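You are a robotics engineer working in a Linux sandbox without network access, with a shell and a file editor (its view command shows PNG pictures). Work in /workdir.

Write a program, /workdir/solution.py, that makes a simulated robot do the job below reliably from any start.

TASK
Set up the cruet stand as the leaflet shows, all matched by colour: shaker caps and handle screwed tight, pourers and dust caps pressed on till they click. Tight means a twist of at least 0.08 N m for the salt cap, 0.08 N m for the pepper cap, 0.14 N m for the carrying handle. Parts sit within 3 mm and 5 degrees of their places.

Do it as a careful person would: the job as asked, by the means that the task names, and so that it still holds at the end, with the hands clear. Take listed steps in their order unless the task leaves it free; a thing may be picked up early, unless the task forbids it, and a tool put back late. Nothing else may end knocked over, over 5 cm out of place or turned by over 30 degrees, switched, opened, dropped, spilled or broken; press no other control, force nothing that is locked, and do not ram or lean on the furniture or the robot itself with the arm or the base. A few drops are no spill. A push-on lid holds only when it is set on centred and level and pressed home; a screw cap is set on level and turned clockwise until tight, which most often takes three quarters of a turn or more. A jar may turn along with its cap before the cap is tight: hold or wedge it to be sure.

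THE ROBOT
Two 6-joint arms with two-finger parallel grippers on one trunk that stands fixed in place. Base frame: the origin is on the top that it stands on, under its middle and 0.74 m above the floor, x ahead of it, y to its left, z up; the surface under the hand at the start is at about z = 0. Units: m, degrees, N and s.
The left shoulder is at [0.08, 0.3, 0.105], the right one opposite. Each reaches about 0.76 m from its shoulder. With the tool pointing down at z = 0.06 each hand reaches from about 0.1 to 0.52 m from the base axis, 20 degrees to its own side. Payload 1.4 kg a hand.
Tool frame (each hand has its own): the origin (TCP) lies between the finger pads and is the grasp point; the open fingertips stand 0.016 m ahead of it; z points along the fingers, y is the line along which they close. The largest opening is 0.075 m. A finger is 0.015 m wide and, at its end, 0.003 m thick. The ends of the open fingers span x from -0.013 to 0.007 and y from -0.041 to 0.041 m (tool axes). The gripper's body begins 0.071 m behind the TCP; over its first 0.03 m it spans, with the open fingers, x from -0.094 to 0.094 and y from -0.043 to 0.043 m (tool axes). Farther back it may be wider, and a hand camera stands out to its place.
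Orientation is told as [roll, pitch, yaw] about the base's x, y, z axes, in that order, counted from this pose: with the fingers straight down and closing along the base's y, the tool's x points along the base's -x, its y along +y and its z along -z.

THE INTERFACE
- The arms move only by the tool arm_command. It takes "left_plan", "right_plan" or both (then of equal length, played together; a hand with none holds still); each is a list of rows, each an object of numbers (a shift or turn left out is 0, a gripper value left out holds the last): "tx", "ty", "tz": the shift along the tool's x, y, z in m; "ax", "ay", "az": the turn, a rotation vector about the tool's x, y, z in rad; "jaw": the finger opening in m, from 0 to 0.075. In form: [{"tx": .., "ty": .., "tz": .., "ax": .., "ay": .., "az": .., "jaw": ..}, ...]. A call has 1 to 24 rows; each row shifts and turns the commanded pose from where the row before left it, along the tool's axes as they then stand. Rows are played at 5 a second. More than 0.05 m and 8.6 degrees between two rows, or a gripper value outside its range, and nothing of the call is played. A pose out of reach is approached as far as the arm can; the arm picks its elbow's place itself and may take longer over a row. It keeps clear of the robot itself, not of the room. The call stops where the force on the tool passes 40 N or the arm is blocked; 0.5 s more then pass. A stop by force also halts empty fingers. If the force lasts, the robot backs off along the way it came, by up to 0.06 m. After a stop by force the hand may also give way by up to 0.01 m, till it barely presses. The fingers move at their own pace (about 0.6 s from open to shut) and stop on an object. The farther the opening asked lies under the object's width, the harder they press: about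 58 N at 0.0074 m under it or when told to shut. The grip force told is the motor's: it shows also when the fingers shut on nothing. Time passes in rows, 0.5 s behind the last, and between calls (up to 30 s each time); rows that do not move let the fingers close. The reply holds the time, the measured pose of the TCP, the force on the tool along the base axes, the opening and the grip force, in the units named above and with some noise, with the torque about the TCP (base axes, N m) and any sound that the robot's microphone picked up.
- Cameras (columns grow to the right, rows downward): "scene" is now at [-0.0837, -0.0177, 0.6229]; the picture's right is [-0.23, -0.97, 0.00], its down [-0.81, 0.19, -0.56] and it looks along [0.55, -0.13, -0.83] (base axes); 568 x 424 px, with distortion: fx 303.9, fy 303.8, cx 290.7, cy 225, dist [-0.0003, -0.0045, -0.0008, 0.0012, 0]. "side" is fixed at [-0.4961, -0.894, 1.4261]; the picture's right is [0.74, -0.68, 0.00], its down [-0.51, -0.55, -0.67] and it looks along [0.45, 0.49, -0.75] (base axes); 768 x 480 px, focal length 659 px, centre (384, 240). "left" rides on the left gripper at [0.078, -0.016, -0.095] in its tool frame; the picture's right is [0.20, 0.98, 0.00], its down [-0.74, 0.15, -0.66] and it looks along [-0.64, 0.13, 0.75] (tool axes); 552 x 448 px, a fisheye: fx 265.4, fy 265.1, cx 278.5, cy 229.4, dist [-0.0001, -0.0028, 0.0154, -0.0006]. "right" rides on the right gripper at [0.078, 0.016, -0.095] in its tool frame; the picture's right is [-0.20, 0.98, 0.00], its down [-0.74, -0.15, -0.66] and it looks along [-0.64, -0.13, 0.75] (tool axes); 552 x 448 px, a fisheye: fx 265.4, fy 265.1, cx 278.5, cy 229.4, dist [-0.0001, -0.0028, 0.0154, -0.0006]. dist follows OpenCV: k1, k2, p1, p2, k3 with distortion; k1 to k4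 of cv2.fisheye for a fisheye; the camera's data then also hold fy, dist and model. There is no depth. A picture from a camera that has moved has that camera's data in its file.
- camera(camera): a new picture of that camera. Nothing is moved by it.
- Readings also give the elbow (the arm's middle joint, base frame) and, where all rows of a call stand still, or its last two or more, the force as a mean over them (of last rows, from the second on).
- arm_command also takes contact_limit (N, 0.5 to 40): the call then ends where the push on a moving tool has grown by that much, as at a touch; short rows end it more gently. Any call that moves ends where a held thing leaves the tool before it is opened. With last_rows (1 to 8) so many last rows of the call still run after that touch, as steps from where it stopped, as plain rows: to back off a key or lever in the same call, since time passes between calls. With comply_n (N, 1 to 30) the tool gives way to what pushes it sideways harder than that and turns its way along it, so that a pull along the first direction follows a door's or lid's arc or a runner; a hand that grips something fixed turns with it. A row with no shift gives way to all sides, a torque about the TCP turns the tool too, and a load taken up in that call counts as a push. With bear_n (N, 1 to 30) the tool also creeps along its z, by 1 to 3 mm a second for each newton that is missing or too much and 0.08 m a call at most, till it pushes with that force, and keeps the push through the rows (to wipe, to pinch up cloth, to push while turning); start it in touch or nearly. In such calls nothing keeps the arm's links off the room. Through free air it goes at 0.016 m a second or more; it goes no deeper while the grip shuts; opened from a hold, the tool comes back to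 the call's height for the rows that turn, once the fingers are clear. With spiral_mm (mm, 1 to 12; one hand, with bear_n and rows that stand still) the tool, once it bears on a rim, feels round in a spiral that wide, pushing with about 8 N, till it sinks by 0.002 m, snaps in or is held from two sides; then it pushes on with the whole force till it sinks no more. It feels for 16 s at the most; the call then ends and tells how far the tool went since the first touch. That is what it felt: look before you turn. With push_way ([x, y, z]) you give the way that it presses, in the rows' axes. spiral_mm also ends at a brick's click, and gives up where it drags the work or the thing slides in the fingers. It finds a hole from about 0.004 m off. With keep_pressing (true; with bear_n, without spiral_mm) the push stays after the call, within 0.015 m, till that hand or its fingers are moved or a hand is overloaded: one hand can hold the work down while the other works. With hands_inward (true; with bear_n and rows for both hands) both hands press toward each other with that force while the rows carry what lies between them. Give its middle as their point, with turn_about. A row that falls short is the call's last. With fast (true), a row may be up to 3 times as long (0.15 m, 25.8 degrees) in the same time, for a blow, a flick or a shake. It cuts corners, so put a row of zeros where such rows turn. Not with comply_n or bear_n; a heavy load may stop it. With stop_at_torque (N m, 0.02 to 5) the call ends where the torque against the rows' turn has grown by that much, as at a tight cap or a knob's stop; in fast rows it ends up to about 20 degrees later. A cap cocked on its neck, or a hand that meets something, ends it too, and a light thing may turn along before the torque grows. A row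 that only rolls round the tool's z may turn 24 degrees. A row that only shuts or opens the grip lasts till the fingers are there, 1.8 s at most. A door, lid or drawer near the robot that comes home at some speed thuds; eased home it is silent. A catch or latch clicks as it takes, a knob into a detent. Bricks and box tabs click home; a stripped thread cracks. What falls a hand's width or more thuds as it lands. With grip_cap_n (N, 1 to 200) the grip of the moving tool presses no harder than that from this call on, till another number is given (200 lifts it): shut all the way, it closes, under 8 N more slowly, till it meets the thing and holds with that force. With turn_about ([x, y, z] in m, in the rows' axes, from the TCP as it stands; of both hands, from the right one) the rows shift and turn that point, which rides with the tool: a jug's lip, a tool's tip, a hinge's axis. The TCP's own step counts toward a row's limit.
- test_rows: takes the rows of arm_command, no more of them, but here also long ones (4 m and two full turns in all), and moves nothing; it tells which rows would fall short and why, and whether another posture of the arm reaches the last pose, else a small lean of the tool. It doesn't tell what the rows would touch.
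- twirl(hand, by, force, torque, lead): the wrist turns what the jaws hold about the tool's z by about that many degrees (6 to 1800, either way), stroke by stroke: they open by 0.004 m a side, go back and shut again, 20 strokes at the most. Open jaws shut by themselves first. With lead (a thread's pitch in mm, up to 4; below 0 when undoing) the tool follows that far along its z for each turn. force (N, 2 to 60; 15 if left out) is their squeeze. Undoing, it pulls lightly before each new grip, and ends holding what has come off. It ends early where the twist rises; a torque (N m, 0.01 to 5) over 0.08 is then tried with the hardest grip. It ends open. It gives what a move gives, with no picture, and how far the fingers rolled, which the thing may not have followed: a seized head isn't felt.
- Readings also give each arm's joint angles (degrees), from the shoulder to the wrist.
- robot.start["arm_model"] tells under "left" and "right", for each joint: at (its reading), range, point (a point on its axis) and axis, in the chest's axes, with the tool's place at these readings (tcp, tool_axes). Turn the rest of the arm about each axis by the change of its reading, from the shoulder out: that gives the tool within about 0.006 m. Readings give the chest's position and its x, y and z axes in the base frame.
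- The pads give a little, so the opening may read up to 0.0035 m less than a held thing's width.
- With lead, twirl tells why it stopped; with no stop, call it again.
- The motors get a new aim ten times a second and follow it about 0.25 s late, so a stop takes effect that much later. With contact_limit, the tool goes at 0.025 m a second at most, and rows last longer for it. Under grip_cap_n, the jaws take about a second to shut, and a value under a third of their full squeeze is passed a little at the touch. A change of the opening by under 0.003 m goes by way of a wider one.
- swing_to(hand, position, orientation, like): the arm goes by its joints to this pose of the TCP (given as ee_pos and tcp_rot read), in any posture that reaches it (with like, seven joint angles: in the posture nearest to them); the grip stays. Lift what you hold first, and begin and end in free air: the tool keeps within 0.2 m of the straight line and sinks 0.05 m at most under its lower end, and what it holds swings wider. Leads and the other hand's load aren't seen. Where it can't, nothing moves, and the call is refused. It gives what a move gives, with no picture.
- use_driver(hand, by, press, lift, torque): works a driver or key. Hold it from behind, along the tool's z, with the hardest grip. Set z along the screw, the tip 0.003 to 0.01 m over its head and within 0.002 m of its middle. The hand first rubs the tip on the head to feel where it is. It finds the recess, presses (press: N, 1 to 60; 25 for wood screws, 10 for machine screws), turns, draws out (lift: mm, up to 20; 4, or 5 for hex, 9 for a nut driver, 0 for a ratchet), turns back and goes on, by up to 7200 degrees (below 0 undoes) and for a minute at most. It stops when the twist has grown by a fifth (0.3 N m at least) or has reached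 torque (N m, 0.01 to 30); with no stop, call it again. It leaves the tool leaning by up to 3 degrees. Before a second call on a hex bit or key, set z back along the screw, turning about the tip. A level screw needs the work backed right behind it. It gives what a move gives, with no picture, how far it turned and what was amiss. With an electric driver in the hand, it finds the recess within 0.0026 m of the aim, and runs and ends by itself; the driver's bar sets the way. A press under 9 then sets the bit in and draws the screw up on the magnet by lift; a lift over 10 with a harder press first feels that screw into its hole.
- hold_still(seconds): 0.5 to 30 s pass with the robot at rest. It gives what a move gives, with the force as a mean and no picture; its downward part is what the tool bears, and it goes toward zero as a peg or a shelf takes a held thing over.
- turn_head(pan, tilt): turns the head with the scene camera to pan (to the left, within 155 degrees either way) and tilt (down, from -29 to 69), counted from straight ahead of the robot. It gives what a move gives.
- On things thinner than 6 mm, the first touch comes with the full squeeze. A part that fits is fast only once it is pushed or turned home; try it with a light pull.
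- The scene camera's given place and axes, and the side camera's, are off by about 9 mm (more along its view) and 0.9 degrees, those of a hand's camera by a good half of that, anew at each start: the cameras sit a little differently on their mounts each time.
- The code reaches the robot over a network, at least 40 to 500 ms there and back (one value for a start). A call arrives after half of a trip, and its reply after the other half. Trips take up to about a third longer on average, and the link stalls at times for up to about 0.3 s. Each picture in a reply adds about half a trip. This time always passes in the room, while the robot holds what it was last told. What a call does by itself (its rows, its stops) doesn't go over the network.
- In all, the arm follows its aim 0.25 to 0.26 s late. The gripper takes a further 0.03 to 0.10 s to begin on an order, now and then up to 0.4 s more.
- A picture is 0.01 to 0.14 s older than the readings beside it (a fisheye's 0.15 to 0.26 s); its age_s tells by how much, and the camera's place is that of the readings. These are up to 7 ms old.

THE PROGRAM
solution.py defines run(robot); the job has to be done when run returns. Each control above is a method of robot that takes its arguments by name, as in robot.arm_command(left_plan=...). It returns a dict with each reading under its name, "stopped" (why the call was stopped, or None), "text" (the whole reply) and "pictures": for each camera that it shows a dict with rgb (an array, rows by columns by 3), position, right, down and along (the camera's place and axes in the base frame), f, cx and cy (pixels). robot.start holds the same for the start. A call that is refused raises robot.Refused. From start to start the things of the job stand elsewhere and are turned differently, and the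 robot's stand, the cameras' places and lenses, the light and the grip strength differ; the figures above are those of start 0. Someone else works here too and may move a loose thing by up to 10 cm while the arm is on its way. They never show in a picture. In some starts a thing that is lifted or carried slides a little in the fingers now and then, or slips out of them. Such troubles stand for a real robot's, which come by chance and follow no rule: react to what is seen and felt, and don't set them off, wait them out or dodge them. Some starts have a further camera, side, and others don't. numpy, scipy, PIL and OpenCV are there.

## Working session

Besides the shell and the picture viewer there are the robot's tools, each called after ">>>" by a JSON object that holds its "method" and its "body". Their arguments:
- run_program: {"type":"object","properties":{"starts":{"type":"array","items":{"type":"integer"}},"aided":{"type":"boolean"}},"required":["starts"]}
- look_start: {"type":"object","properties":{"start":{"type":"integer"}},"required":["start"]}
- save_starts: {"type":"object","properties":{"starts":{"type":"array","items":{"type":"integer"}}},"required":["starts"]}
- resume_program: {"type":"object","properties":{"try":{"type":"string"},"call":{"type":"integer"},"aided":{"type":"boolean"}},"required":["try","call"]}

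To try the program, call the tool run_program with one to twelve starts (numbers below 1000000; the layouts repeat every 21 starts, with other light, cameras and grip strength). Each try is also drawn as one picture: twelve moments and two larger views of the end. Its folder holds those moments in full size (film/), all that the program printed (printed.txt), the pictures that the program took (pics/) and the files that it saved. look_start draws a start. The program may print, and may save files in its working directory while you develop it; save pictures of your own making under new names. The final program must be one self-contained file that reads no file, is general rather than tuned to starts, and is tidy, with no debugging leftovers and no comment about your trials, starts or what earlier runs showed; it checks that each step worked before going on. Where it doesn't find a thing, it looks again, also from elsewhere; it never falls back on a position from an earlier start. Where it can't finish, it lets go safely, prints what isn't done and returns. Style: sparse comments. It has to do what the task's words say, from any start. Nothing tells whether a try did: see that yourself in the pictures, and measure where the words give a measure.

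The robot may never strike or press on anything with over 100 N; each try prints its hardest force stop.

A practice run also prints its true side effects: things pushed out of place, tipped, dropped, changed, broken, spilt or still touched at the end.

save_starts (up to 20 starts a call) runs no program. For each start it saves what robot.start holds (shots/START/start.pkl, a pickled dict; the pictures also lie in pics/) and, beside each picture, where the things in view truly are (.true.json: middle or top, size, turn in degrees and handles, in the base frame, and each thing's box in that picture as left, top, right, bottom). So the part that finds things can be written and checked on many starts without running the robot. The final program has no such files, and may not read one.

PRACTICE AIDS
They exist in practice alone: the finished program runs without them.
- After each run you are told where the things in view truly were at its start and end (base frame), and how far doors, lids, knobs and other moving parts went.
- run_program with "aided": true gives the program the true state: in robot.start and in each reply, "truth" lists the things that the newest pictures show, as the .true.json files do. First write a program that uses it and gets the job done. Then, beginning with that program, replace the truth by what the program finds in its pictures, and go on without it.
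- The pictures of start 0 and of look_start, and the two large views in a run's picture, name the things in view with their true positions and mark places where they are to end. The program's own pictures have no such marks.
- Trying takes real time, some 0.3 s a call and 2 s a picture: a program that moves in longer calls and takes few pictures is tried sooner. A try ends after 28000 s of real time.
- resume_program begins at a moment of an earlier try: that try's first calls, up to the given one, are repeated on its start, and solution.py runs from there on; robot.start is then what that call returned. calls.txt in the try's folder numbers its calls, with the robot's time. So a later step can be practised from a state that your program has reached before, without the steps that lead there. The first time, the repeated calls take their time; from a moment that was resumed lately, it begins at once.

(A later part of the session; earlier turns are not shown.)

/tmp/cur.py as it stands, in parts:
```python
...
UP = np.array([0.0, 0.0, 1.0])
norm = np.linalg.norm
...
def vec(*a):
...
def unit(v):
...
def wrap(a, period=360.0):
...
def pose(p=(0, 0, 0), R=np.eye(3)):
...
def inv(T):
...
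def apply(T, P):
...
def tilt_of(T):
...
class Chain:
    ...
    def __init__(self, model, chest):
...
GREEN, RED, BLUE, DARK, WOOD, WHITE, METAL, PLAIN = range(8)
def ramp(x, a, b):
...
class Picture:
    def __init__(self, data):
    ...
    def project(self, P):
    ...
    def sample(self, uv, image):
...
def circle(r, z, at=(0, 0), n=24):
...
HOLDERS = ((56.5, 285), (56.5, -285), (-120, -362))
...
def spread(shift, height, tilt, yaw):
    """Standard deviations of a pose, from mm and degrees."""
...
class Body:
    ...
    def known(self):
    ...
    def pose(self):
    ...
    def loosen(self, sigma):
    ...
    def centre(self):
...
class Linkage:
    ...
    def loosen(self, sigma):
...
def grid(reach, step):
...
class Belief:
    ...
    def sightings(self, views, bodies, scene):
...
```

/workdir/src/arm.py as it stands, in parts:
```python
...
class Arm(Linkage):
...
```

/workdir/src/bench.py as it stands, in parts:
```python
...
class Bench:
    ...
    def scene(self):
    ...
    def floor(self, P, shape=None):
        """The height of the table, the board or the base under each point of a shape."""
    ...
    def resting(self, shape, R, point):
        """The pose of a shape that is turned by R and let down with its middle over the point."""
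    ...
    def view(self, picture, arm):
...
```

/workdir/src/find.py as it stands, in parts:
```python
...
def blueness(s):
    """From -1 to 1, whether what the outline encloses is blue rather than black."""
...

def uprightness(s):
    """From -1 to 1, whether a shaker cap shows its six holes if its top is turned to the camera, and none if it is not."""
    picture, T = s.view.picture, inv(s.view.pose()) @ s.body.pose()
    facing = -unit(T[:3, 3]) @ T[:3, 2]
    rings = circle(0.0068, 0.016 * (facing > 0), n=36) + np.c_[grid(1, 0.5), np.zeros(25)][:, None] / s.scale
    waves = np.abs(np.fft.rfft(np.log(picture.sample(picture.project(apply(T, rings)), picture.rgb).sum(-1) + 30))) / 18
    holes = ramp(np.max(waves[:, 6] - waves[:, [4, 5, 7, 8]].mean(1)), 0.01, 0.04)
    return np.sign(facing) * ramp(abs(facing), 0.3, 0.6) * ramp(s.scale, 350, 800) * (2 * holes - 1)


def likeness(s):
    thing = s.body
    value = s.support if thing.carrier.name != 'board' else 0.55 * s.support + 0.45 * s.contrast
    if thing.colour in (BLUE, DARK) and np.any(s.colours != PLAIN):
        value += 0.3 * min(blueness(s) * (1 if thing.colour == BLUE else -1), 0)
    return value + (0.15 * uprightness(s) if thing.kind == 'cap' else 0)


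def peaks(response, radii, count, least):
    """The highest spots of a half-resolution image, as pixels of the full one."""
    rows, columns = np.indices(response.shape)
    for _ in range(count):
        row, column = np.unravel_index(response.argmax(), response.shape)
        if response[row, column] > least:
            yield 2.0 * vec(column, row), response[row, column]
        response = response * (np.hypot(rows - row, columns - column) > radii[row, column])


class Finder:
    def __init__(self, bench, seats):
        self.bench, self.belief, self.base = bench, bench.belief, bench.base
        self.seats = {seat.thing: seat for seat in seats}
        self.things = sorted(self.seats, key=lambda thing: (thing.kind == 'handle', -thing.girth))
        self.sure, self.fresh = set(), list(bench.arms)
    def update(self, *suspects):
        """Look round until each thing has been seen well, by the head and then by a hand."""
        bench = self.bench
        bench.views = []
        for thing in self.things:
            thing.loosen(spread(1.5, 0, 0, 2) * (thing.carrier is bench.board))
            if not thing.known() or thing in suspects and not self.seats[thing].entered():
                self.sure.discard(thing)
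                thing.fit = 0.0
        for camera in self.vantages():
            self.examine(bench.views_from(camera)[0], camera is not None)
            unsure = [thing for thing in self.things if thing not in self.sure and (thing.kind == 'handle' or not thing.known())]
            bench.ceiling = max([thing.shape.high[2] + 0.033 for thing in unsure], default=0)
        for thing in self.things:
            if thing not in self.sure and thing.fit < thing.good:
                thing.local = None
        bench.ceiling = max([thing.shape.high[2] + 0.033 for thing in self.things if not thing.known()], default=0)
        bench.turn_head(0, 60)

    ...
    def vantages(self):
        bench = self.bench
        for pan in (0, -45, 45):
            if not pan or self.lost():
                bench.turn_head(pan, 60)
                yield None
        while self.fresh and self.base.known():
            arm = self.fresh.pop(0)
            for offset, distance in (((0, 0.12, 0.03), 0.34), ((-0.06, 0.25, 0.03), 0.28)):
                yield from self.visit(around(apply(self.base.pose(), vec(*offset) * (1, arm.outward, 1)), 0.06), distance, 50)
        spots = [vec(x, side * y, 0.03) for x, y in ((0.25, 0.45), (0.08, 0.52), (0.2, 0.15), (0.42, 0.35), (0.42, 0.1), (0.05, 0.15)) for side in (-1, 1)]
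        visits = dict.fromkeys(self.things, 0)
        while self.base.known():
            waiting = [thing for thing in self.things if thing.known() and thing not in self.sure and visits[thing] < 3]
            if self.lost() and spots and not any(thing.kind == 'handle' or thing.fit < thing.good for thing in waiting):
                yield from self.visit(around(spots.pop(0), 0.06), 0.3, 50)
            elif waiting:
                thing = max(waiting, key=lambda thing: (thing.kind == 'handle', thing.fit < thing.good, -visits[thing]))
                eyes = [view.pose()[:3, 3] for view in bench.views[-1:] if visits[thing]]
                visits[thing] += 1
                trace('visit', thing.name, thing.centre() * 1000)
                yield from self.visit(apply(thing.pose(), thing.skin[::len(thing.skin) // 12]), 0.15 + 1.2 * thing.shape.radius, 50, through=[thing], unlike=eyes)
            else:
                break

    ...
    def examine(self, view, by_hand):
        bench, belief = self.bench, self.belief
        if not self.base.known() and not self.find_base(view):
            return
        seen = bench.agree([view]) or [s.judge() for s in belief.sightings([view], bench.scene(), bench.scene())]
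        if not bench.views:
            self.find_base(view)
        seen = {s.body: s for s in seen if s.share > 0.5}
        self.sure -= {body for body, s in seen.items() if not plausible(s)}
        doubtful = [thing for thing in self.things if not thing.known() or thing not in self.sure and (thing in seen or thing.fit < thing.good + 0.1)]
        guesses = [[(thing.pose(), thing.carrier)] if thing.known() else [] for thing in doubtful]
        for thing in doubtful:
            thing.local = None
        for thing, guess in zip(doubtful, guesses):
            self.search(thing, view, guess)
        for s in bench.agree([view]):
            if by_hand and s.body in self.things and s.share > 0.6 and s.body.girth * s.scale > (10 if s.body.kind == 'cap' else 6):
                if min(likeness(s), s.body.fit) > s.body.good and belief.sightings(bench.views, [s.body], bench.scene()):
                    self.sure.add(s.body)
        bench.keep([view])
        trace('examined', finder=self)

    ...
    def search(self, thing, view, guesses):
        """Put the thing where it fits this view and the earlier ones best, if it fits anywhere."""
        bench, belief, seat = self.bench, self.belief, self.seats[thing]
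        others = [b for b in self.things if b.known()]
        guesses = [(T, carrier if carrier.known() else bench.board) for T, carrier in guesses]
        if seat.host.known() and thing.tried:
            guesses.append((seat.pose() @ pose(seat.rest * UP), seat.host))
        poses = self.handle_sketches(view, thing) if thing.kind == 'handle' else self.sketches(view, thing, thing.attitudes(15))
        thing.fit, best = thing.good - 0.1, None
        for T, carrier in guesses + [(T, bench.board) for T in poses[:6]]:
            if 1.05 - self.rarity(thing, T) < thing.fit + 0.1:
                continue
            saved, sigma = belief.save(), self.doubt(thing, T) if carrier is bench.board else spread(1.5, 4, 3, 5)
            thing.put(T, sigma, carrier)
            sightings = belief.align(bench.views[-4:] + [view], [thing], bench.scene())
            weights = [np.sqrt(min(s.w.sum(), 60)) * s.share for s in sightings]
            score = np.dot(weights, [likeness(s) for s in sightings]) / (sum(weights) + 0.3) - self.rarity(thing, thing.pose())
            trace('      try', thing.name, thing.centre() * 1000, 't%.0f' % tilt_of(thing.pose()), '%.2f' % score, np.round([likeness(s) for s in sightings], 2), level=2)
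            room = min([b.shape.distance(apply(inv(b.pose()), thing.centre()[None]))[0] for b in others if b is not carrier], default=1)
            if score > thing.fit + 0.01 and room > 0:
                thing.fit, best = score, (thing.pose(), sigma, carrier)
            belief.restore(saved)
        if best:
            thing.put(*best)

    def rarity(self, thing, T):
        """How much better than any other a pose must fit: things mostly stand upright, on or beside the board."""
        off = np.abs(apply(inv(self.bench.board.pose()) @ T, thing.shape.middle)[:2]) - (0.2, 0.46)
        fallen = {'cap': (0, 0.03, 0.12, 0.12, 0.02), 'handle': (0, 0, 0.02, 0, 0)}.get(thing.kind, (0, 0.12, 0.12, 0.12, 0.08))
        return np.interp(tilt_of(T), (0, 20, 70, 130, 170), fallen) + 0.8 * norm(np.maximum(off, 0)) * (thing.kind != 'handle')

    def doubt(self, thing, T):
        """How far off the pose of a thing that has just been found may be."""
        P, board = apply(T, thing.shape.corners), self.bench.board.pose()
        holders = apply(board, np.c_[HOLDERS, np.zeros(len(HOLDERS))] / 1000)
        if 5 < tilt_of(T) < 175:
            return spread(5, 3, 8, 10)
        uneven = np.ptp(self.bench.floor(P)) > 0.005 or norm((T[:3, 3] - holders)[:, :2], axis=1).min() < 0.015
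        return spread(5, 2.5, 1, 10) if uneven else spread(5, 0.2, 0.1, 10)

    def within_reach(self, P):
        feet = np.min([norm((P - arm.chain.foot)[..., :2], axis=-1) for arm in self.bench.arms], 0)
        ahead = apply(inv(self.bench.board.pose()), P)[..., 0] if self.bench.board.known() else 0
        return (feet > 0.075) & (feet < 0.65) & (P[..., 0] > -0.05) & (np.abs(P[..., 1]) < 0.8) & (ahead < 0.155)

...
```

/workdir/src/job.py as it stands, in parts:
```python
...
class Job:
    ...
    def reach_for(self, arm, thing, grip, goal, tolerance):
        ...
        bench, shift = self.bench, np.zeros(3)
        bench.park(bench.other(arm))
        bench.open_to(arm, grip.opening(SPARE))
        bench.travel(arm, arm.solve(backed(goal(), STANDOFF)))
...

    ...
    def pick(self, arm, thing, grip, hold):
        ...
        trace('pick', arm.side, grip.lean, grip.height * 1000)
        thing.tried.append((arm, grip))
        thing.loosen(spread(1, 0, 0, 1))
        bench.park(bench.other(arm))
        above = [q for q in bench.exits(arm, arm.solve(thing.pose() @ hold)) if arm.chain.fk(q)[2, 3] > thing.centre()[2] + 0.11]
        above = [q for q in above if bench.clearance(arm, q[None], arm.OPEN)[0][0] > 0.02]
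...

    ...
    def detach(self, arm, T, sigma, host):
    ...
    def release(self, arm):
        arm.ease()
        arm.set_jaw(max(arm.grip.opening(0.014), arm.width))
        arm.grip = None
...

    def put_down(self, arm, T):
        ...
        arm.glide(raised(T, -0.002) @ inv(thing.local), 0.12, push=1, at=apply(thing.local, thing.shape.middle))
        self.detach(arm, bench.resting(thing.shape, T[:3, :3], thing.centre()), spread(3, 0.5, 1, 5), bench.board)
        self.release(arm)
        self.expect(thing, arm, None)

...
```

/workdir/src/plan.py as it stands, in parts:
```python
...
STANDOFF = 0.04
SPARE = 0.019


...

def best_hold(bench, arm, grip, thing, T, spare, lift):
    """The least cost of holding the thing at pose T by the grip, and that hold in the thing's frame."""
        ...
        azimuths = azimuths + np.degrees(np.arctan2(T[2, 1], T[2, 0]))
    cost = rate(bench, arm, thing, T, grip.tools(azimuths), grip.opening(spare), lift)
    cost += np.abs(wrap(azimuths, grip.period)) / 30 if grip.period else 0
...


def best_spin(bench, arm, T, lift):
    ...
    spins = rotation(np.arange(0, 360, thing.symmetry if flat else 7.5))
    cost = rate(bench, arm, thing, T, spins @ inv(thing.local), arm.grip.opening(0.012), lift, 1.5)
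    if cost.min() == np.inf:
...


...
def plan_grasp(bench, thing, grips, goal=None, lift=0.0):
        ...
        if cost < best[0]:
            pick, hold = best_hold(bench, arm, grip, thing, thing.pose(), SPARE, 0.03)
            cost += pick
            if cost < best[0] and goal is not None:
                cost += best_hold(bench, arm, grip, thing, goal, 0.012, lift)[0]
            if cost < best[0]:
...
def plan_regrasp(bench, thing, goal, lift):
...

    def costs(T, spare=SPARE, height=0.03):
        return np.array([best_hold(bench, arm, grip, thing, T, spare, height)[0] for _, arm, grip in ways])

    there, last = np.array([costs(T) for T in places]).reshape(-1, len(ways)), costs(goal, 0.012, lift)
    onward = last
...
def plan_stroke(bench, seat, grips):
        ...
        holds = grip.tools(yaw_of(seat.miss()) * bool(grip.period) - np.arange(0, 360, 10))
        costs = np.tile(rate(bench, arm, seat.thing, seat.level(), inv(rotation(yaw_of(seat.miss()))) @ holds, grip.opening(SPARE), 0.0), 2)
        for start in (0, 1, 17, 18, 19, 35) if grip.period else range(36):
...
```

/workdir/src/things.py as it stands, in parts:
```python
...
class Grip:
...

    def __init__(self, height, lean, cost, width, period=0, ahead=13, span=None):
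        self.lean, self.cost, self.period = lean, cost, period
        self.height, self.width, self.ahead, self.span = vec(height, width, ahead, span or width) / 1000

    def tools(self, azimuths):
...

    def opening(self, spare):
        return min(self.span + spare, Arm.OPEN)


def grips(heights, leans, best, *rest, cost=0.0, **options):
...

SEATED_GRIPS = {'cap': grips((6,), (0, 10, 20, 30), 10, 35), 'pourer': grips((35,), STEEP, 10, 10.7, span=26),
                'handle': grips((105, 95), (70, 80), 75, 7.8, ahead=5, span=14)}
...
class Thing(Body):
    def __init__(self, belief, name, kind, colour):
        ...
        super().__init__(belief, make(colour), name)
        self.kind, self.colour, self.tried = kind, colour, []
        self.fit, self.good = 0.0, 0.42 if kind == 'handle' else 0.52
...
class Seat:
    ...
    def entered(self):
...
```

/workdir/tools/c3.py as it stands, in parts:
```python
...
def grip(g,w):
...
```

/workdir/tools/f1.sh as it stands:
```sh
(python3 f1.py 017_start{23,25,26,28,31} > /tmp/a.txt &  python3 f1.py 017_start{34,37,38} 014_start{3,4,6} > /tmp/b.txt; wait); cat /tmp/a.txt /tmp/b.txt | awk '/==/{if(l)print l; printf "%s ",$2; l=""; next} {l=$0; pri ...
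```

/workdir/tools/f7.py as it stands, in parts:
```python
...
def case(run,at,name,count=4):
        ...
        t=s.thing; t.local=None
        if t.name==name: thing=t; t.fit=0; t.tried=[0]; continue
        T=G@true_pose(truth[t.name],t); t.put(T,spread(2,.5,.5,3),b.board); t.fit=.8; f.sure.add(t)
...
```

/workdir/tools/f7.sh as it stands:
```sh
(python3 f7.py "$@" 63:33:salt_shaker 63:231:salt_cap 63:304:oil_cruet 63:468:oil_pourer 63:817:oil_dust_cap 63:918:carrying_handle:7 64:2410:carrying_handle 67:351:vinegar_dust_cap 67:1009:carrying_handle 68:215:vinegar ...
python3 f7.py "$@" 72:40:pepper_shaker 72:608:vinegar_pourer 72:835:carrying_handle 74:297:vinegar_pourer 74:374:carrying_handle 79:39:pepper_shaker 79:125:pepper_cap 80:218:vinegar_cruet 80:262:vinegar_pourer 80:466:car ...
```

```bash
cd /workdir/tools; ./e <<'E'
cut('find',"def uprightness(s):","def peaks(",'''def uprightness(s):
    """From -1 to 1, whether a cap is turned as assumed: a shaker cap has six dots on top, a dust cap a dark hole below."""
    picture, thing, T = s.view.picture, s.body, inv(s.view.pose()) @ s.body.pose()
    facing = -unit(T[:3, 3]) @ T[:3, 2]

    def rings(radius):
        P = circle(radius, thing.shape.high[2] * (facing > 0), n=36) + np.c_[grid(1.5, 0.75), np.zeros(25)][:, None] / s.scale
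        return np.log(picture.sample(picture.project(apply(T, P)), picture.rgb).sum(-1) + 60)

    if thing.kind == 'cap':
        light = rings(0.0068) * (1 if thing.colour == DARK else -1)
        dots = light - (np.roll(light, 3, 1) + np.roll(light, -3, 1)) / 2
        top = ramp(np.sort(dots.reshape(-1, 6, 6), 1)[:, 1].max(), 0.04, 0.11)
    else:
        top = ramp(np.percentile(rings(0.0053) - rings(0.001), 30, 1).max(), 0.24, 0.1)
    return np.sign(facing) * ramp(abs(facing), 0.3, 0.55) * ramp(s.scale, 550, 850) * (2 * top - 1)


def likeness(s):
    thing = s.body
    value = min(s.support, thing.good + 0.02) if isinstance(thing.carrier, Thing) else 0.55 * s.support + 0.45 * s.contrast
    if thing.colour in (BLUE, DARK) and np.any(s.colours != PLAIN):
        value += 0.3 * min(blueness(s) * (1 if thing.colour == BLUE else -1), 0)
    return value + (0.15 * uprightness(s) if 'cap' in thing.kind else 0)


def convincing(s):
    thing = s.body
    clear = uprightness(s) > 0.5 if 'cap' in thing.kind else thing.girth * s.scale > 6
    return clear and s.share > 0.6 and thing.fit > thing.good and likeness(s) > thing.good - 0.08


''')
sub('find',"""            if by_hand and s.body in self.things and s.share > 0.6 and s.body.girth * s.scale > (10 if s.body.kind == 'cap' else 6):
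                if min(likeness(s), s.body.fit) > s.body.good and belief.sightings(bench.views, [s.body], bench.scene()):
                    self.sure.add(s.body)
""","""            if by_hand and s.body in self.things and convincing(s) and belief.sightings(bench.views, [s.body], bench.scene()):
                self.sure.add(s.body)
""")
sub('find',"""            if 1.05 - self.rarity(thing, T) < thing.fit + 0.1:
                continue
""","")
sub('find',"""            score = np.dot(weights, [likeness(s) for s in sightings]) / (sum(weights) + 0.3) - self.rarity(thing, thing.pose())
""","""            score = np.dot(weights, [likeness(s) for s in sightings]) / (sum(weights) + 0.3) - self.rarity(thing, thing.pose())
            score += 0.02 * (sum(map(plausible, sightings)) - 1)
""")
sub('find',"""must fit: things mostly stand upright, on or beside the board.\"\"\"
""","""must fit: things mostly stand as they last stood, on or beside the board.\"\"\"
""")
sub('find',"""        return np.interp(tilt_of(T), (0, 20, 70, 130, 170), fallen) + 0.8""","""        odd = 0.035 * (T[:3, 2] @ thing.axis < 0.7) if thing.tried else np.interp(tilt_of(T), (0, 20, 70, 130, 170), fallen)
        return odd + 0.8""")
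cut('find',"    def doubt(self, thing, T):","    def within_reach",'''    def doubt(self, thing, T):
        """How far off the pose of a thing that has just been found may be."""
        P, board = apply(T, thing.skin), self.bench.board.pose()
        holders = apply(board, np.c_[HOLDERS, np.zeros(len(HOLDERS))] / 1000)
        uneven = np.ptp(self.bench.floor(P)) > 0.005 or norm((P[:, None] - holders)[..., :2], axis=2).min() < 0.015
        if abs(wrap(tilt_of(T), 180)) < 5:
            return spread(5, 2.5, 1, 10) if uneven else spread(5, 0.2, 0.1, 10)
        return spread(5, 3, 8, 10) if uneven or abs(tilt_of(T) - 91) > 5 else spread(5, 0.7, 1.5, 10)

''')
sub('find',"""                eyes = [view.pose()[:3, 3] for view in bench.views[-1:] if visits[thing]]
""","""                eyes = [view.pose()[:3, 3] for view in bench.views[-1:] if visits[thing]]
                lying = 'cap' in thing.kind and 60 < tilt_of(thing.pose()) < 120
                eyes = [thing.centre() + np.cross(thing.pose()[:3, 2], UP)] if lying else eyes
""")
sub('find',"0.15 + 1.2 * thing.shape.radius, 50, through","0.15 + 1.2 * thing.shape.radius, 35 if lying else 50, through")
sub('find',"""            if not thing.known() or thing in suspects and not self.seats[thing].entered():
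""","""            if not thing.known() or thing in suspects:
""")
sub('things',"self.kind, self.colour, self.tried = kind, colour, []","self.kind, self.colour, self.tried, self.axis = kind, colour, [], UP")
sub('job',"""        self.detach(arm, bench.resting(thing.shape, T[:3, :3], thing.centre()), spread(3, 0.5, 1, 5), bench.board)
""","""        self.detach(arm, bench.resting(thing.shape, T[:3, :3], thing.centre()), spread(3, 0.5, 1, 5), bench.board)
        thing.axis = T[:3, 2]
""")
sub('job',"""        thing.tried.append((arm, grip))
        thing.loosen(spread(1, 0, 0, 1))
""","""        thing.tried.append((arm, grip))
        thing.axis = thing.pose()[:3, 2]
        thing.loosen(spread(1, 0, 0, 1))
""")
# grips carry their own spare opening
sub('things',"""    def __init__(self, height, lean, cost, width, period=0, ahead=13, span=None):
        self.lean, self.cost, self.period = lean, cost, period
        self.height, self.width, self.ahead, self.span = vec(height, width, ahead, span or width) / 1000
""","""    def __init__(self, height, lean, cost, width, period=0, ahead=13, span=None, spare=19):
        self.lean, self.cost, self.period = lean, cost, period
        self.height, self.width, self.ahead, self.span, self.spare = vec(height, width, ahead, span or width, spare) / 1000
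""")
sub('things',"""    def opening(self, spare):
        return min(self.span + spare, Arm.OPEN)
""","""    def opening(self, wide=True):
        return min(self.span + self.spare * (1 if wide else 0.7), Arm.OPEN)
""")
cut('things',"STEEP = ","SEATED_GRIPS = ",'''def askew(height, *rest, **options):
    """For parts that lie; where there is little room, with the fingers less widely open."""
    return grips((height,), ASKEW, 90, *rest, cost=2, **options) + grips((height,), ASKEW[:-2], 90, *rest, cost=7, spare=9, **options)


STEEP = (-40, -30, -15, 0, 10, 20, 30, 40, 50)
ASKEW = (-135, -125, -110, -90, -70, -55, 60, 75, 90, 110, 125, 135, 150, -150, 180)
KINDS = {
    'shaker': (shaker_shape, grips((28, 34), STEEP, 10, 38, 90) + askew(30, 38, 90, 5), 1.0, 40),
    'cruet': (cruet_shape, grips((55, 66), STEEP, 10, 46, 90) + askew(55, 46, 90, 5), 1.5, 45),
    'cap': (cap_shape, grips((6, 8), STEEP, 10, 35) + askew(8, 35, ahead=12), 0.1, 25),
    'pourer': (pourer_shape, grips((21, 23), STEEP, 10, 26) + askew(20, 26, ahead=11) + grips((35,), ASKEW[:-3], 90, 10.7, cost=6), 0.1, 25),
    'dust cap': (dust_cap_shape, grips((8, 11), STEEP, 10, 15) + askew(11, 15), 0.0, 20),
    'handle': (handle_shape, grips((100, 85), (60, 70, 80, 90), 70, 7.8, ahead=9) + grips((100, 80, 65, 50), (70, 80, 90, -90), 70, 7.8, cost=1)
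               + grips((176,), range(-30, 71, 10), 30, 6, 180, 0, 52, cost=1) + grips((125, 35), (70, 90, 110, -90), 90, 7.8, cost=5), 0.8, 50)}

''')
sub('plan',"SPARE = 0.019\n","")
sub('plan',"def best_hold(bench, arm, grip, thing, T, spare, lift):","def best_hold(bench, arm, grip, thing, T, wide=True, lift=0.03):")
sub('plan',"grip.opening(spare), lift)","grip.opening(wide), lift)")
sub('plan',"arm.grip.opening(0.012), lift, 1.5)","arm.grip.opening(False), lift, 1.5)")
sub('plan',"thing.pose(), SPARE, 0.03)","thing.pose())",0)
sub('plan',"goal, 0.012, lift)[0]","goal, False, lift)[0]")
sub('plan',"""    def costs(T, spare=SPARE, height=0.03):
        return np.array([best_hold(bench, arm, grip, thing, T, spare, height)[0] for _, arm, grip in ways])
""","""    def costs(T, *how):
        return np.array([best_hold(bench, arm, grip, thing, T, *how)[0] for _, arm, grip in ways])
""")
sub('plan',"costs(goal, 0.012, lift)","costs(goal, False, lift)")
sub('plan',"grip.opening(SPARE), 0.0)","grip.opening(), 0.0)")
sub('job',"grip.opening(SPARE)","grip.opening()")
sub('job',"opening(0.014)","opening(False)",0)
E
grep -n "SPARE\|opening(" ../src/{plan,job,things}.py | cut -c1-140; sed -i 's/t.fit=0; t.tried=\[0\]/t.fit=0; t.tried=[0]/' f7.py; sh f7.sh; sh f1.sh
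```

```text
../src/plan.py:38:    cost = rate(bench, arm, thing, T, grip.tools(azimuths), grip.opening(wide), lift)
../src/plan.py:48:    cost = rate(bench, arm, thing, T, spins @ inv(thing.local), arm.grip.opening(False), lift, 1.5)
../src/plan.py:116:        costs = np.tile(rate(bench, arm, seat.thing, seat.level(), inv(rotation(yaw_of(seat.miss()))) @ holds, grip.openi
../src/job.py:138:        bench.open_to(arm, grip.opening())
../src/job.py:207:        arm.set_jaw(max(arm.grip.opening(False), arm.width))
../src/job.py:341:        room = bench.clearance(arm, path[::5], arm.grip.opening(False), spare=[thing])[0]
../src/things.py:19:    def opening(self, wide=True):
63 33 salt shaker t90: 41s :1(0.72) 44l *2(0.64) 46l *1(0.64) 48l *2(0.64) 3s
63 231 salt cap t0: 241s :0(0.74) 244l *0(0.61) 246l *1(0.61) 249l *1(0.61) 3s
63 304 oil cruet t0: 314s :1(0.78) 317l *1(0.65) 319l *1(0.65) 322r *1(0.65) 3s
63 468 oil pourer t0: 479s :9/t37(0.62) 482l :5/t46(0.53) 484l *1(0.53) 486l *0(0.53) 3s
63 817 oil dust cap t0: 828s :1(0.76) 831l *2(0.63) 833l *2(0.63) 836l *2(0.63) 3s
63 918 carrying handle t82: 929s :--(0.32) 932r :--(0.32) 934r :--(0.32) 936r :--(0.32) 940l :--(0.32) 943r :--(0.32) 946l :--(0.32) 6s
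64 2410 carrying handle t86: 2422s :11/t7(0.46) 2425r *10/t6(0.49) 2427r *8/t6(0.49) 3s
67 351 vinegar dust cap t90: 361s :2(0.82) 364r :2(0.83) 2s
67 1009 carrying handle t93: 1019s :16(0.42) 1022r *6(0.44) 2s
68 215 vinegar cruet t90: 225s :2(0.76) 228r *2(0.77) 2s
72 40 pepper shaker t90: 51s :1(0.68) 54r *1(0.64) 56r *1(0.64) 58r *1(0.64) 3s
72 608 vinegar pourer t90: 618s :15/t-90(0.61) 621r *1(0.60) 2s
72 835 carrying handle t92: 845s :134/t7(0.33) 847l :135/t11(0.43) 851r :26(0.41) 853r *4(0.56) 5s
74 297 vinegar pourer t91: 307s :3(0.74) 310r *2(0.74) 2s
74 374 carrying handle t90: 385s :11(0.37) 388r :14(0.51) 391r :15(0.53) 4s
79 39 pepper shaker t90: 50s :2(0.76) 53r *3(0.64) 2s
79 125 pepper cap t180: 135s :11/t-91(0.74) 138r *84(0.59) 2s
80 218 vinegar cruet t0: 228s :2(0.73) 231l *4(0.71) 2s
80 262 vinegar pourer t90: 272s :2(0.66) 275r *2(0.70) 2s
80 466 carrying handle t93: 477s :--(0.32) 479s :--(0.32) 481s :26/t11(0.44) 483l :10(0.42) 485l *1(0.45) 490r *1(0.45) 5s
017_start23 che:10 che*18 che*19 che*19 che*19 che*18 che*18 che*18 28 scene 16s oct*2 vct*1 ssr*1 psr*1 opr*2 vpr*1 scp*1 pcp:1 odcp*2 vdcp:2 che*18
017_start25 che:715/t95 che:-- che:-- che*3 che*3 che*3 che*4 che*3 28 scene 17s oct*1 vct*2 ssr*1 psr*2 opr*1 vpr*2 scp:1 pcp:2/t141 odcp*2 vdcp*3 che*3
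017_start26 che:136/t88 che*3 che*3 che*4 che*4 che*3 che*3 che*3 28 scene 13s oct*1 vct*2 ssr*1 psr*1 opr*2 vpr*1 scp:1 pcp*1 odcp:3 vdcp*2 che*3
017_start28 che:2 che*5 che*5 che*5 che*5 che*4 che*4 che*3 28 scene 13s oct*2 vct*1 ssr*1 psr*1 opr*2 vpr*2 scp*2 pcp*1 odcp:3 vdcp*2 che*3
017_start31 che:5 che:4 che:4 che*10 che*10 che*5 che*5 che*5 28 scene 14s oct*1 vct*2 ssr*1 psr*1 opr*2 vpr*2 scp*2 pcp:1 odcp*2 vdcp*2 che*5
017_start34 che:5 che:4 che:3 che:3 che*6 che*6 che*6 che*5 28 scene 17s oct*2 vct*1 ssr*1 psr*1 opr*1 vpr*2 scp:2/t-180 pcp:8/t155 odcp*2 vdcp*2 che*5
017_start37 che:1 che:1 che:1 che*1 che*2 che*2 che*2 che*2 28 scene 15s oct*1 vct*1 ssr*1 psr*1 opr*2 vpr*1 scp*2 pcp*1 odcp*2 vdcp*1 che*2
017_start38 che:3 che:3 che:3 che:3 che:3 che:3 che:3 che:3 28 scene 15s oct*1 vct*2 ssr*2 psr*1 opr*1 vpr*4 scp*2 pcp:2 odcp*2 vdcp:2 che:3
014_start3 che:158/t100 che:277/t92 che:268/t92 che:271/t93 che:268/t92 21 right 16s oct*2 vct*0 ssr*1 psr*1 opr*2 vpr*3 scp*1 pcp:2 odcp:2 vdcp:2 che:268/t92
014_start4 che:-- che:-- che:-- che*6 che*7 che*6 che*6 che*6 30 scene 18s oct*2 vct*2 ssr*1 psr*2 opr*1 vpr*2 scp*2 pcp:2 odcp:3 vdcp:3 che*6
014_start6 che:-- che:189 che:190 che:189 che:2 che:8 che:3 che:3 30 scene 20s oct*2 vct*2 ssr*1 psr*2 opr*2 vpr*1 scp:2 pcp*1 odcp*2 vdcp:2 che:3
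```

```bash
cd /workdir; ls; cat build.sh; wc -l src/*
```

```text
build.sh
old
out
pics
runs
shots
solution.py
src
start0
tools
#!/bin/sh
cd /workdir/src && for f in "$@"; do cat $f.py; done > /workdir/solution.py
   208 src/arm.py
   319 src/belief.py
   290 src/bench.py
   129 src/dev.py
   291 src/find.py
   166 src/geo.py
   394 src/job.py
    14 src/main.py
    90 src/parts.py
   125 src/plan.py
    95 src/things.py
   214 src/vision.py
    33 src/x0.py
   166 src/x1.py
    26 src/x2.py
    23 src/x3.py
    30 src/x4.py
    52 src/x5.py
    36 src/x6.py
    34 src/x7.py
  2735 total
```

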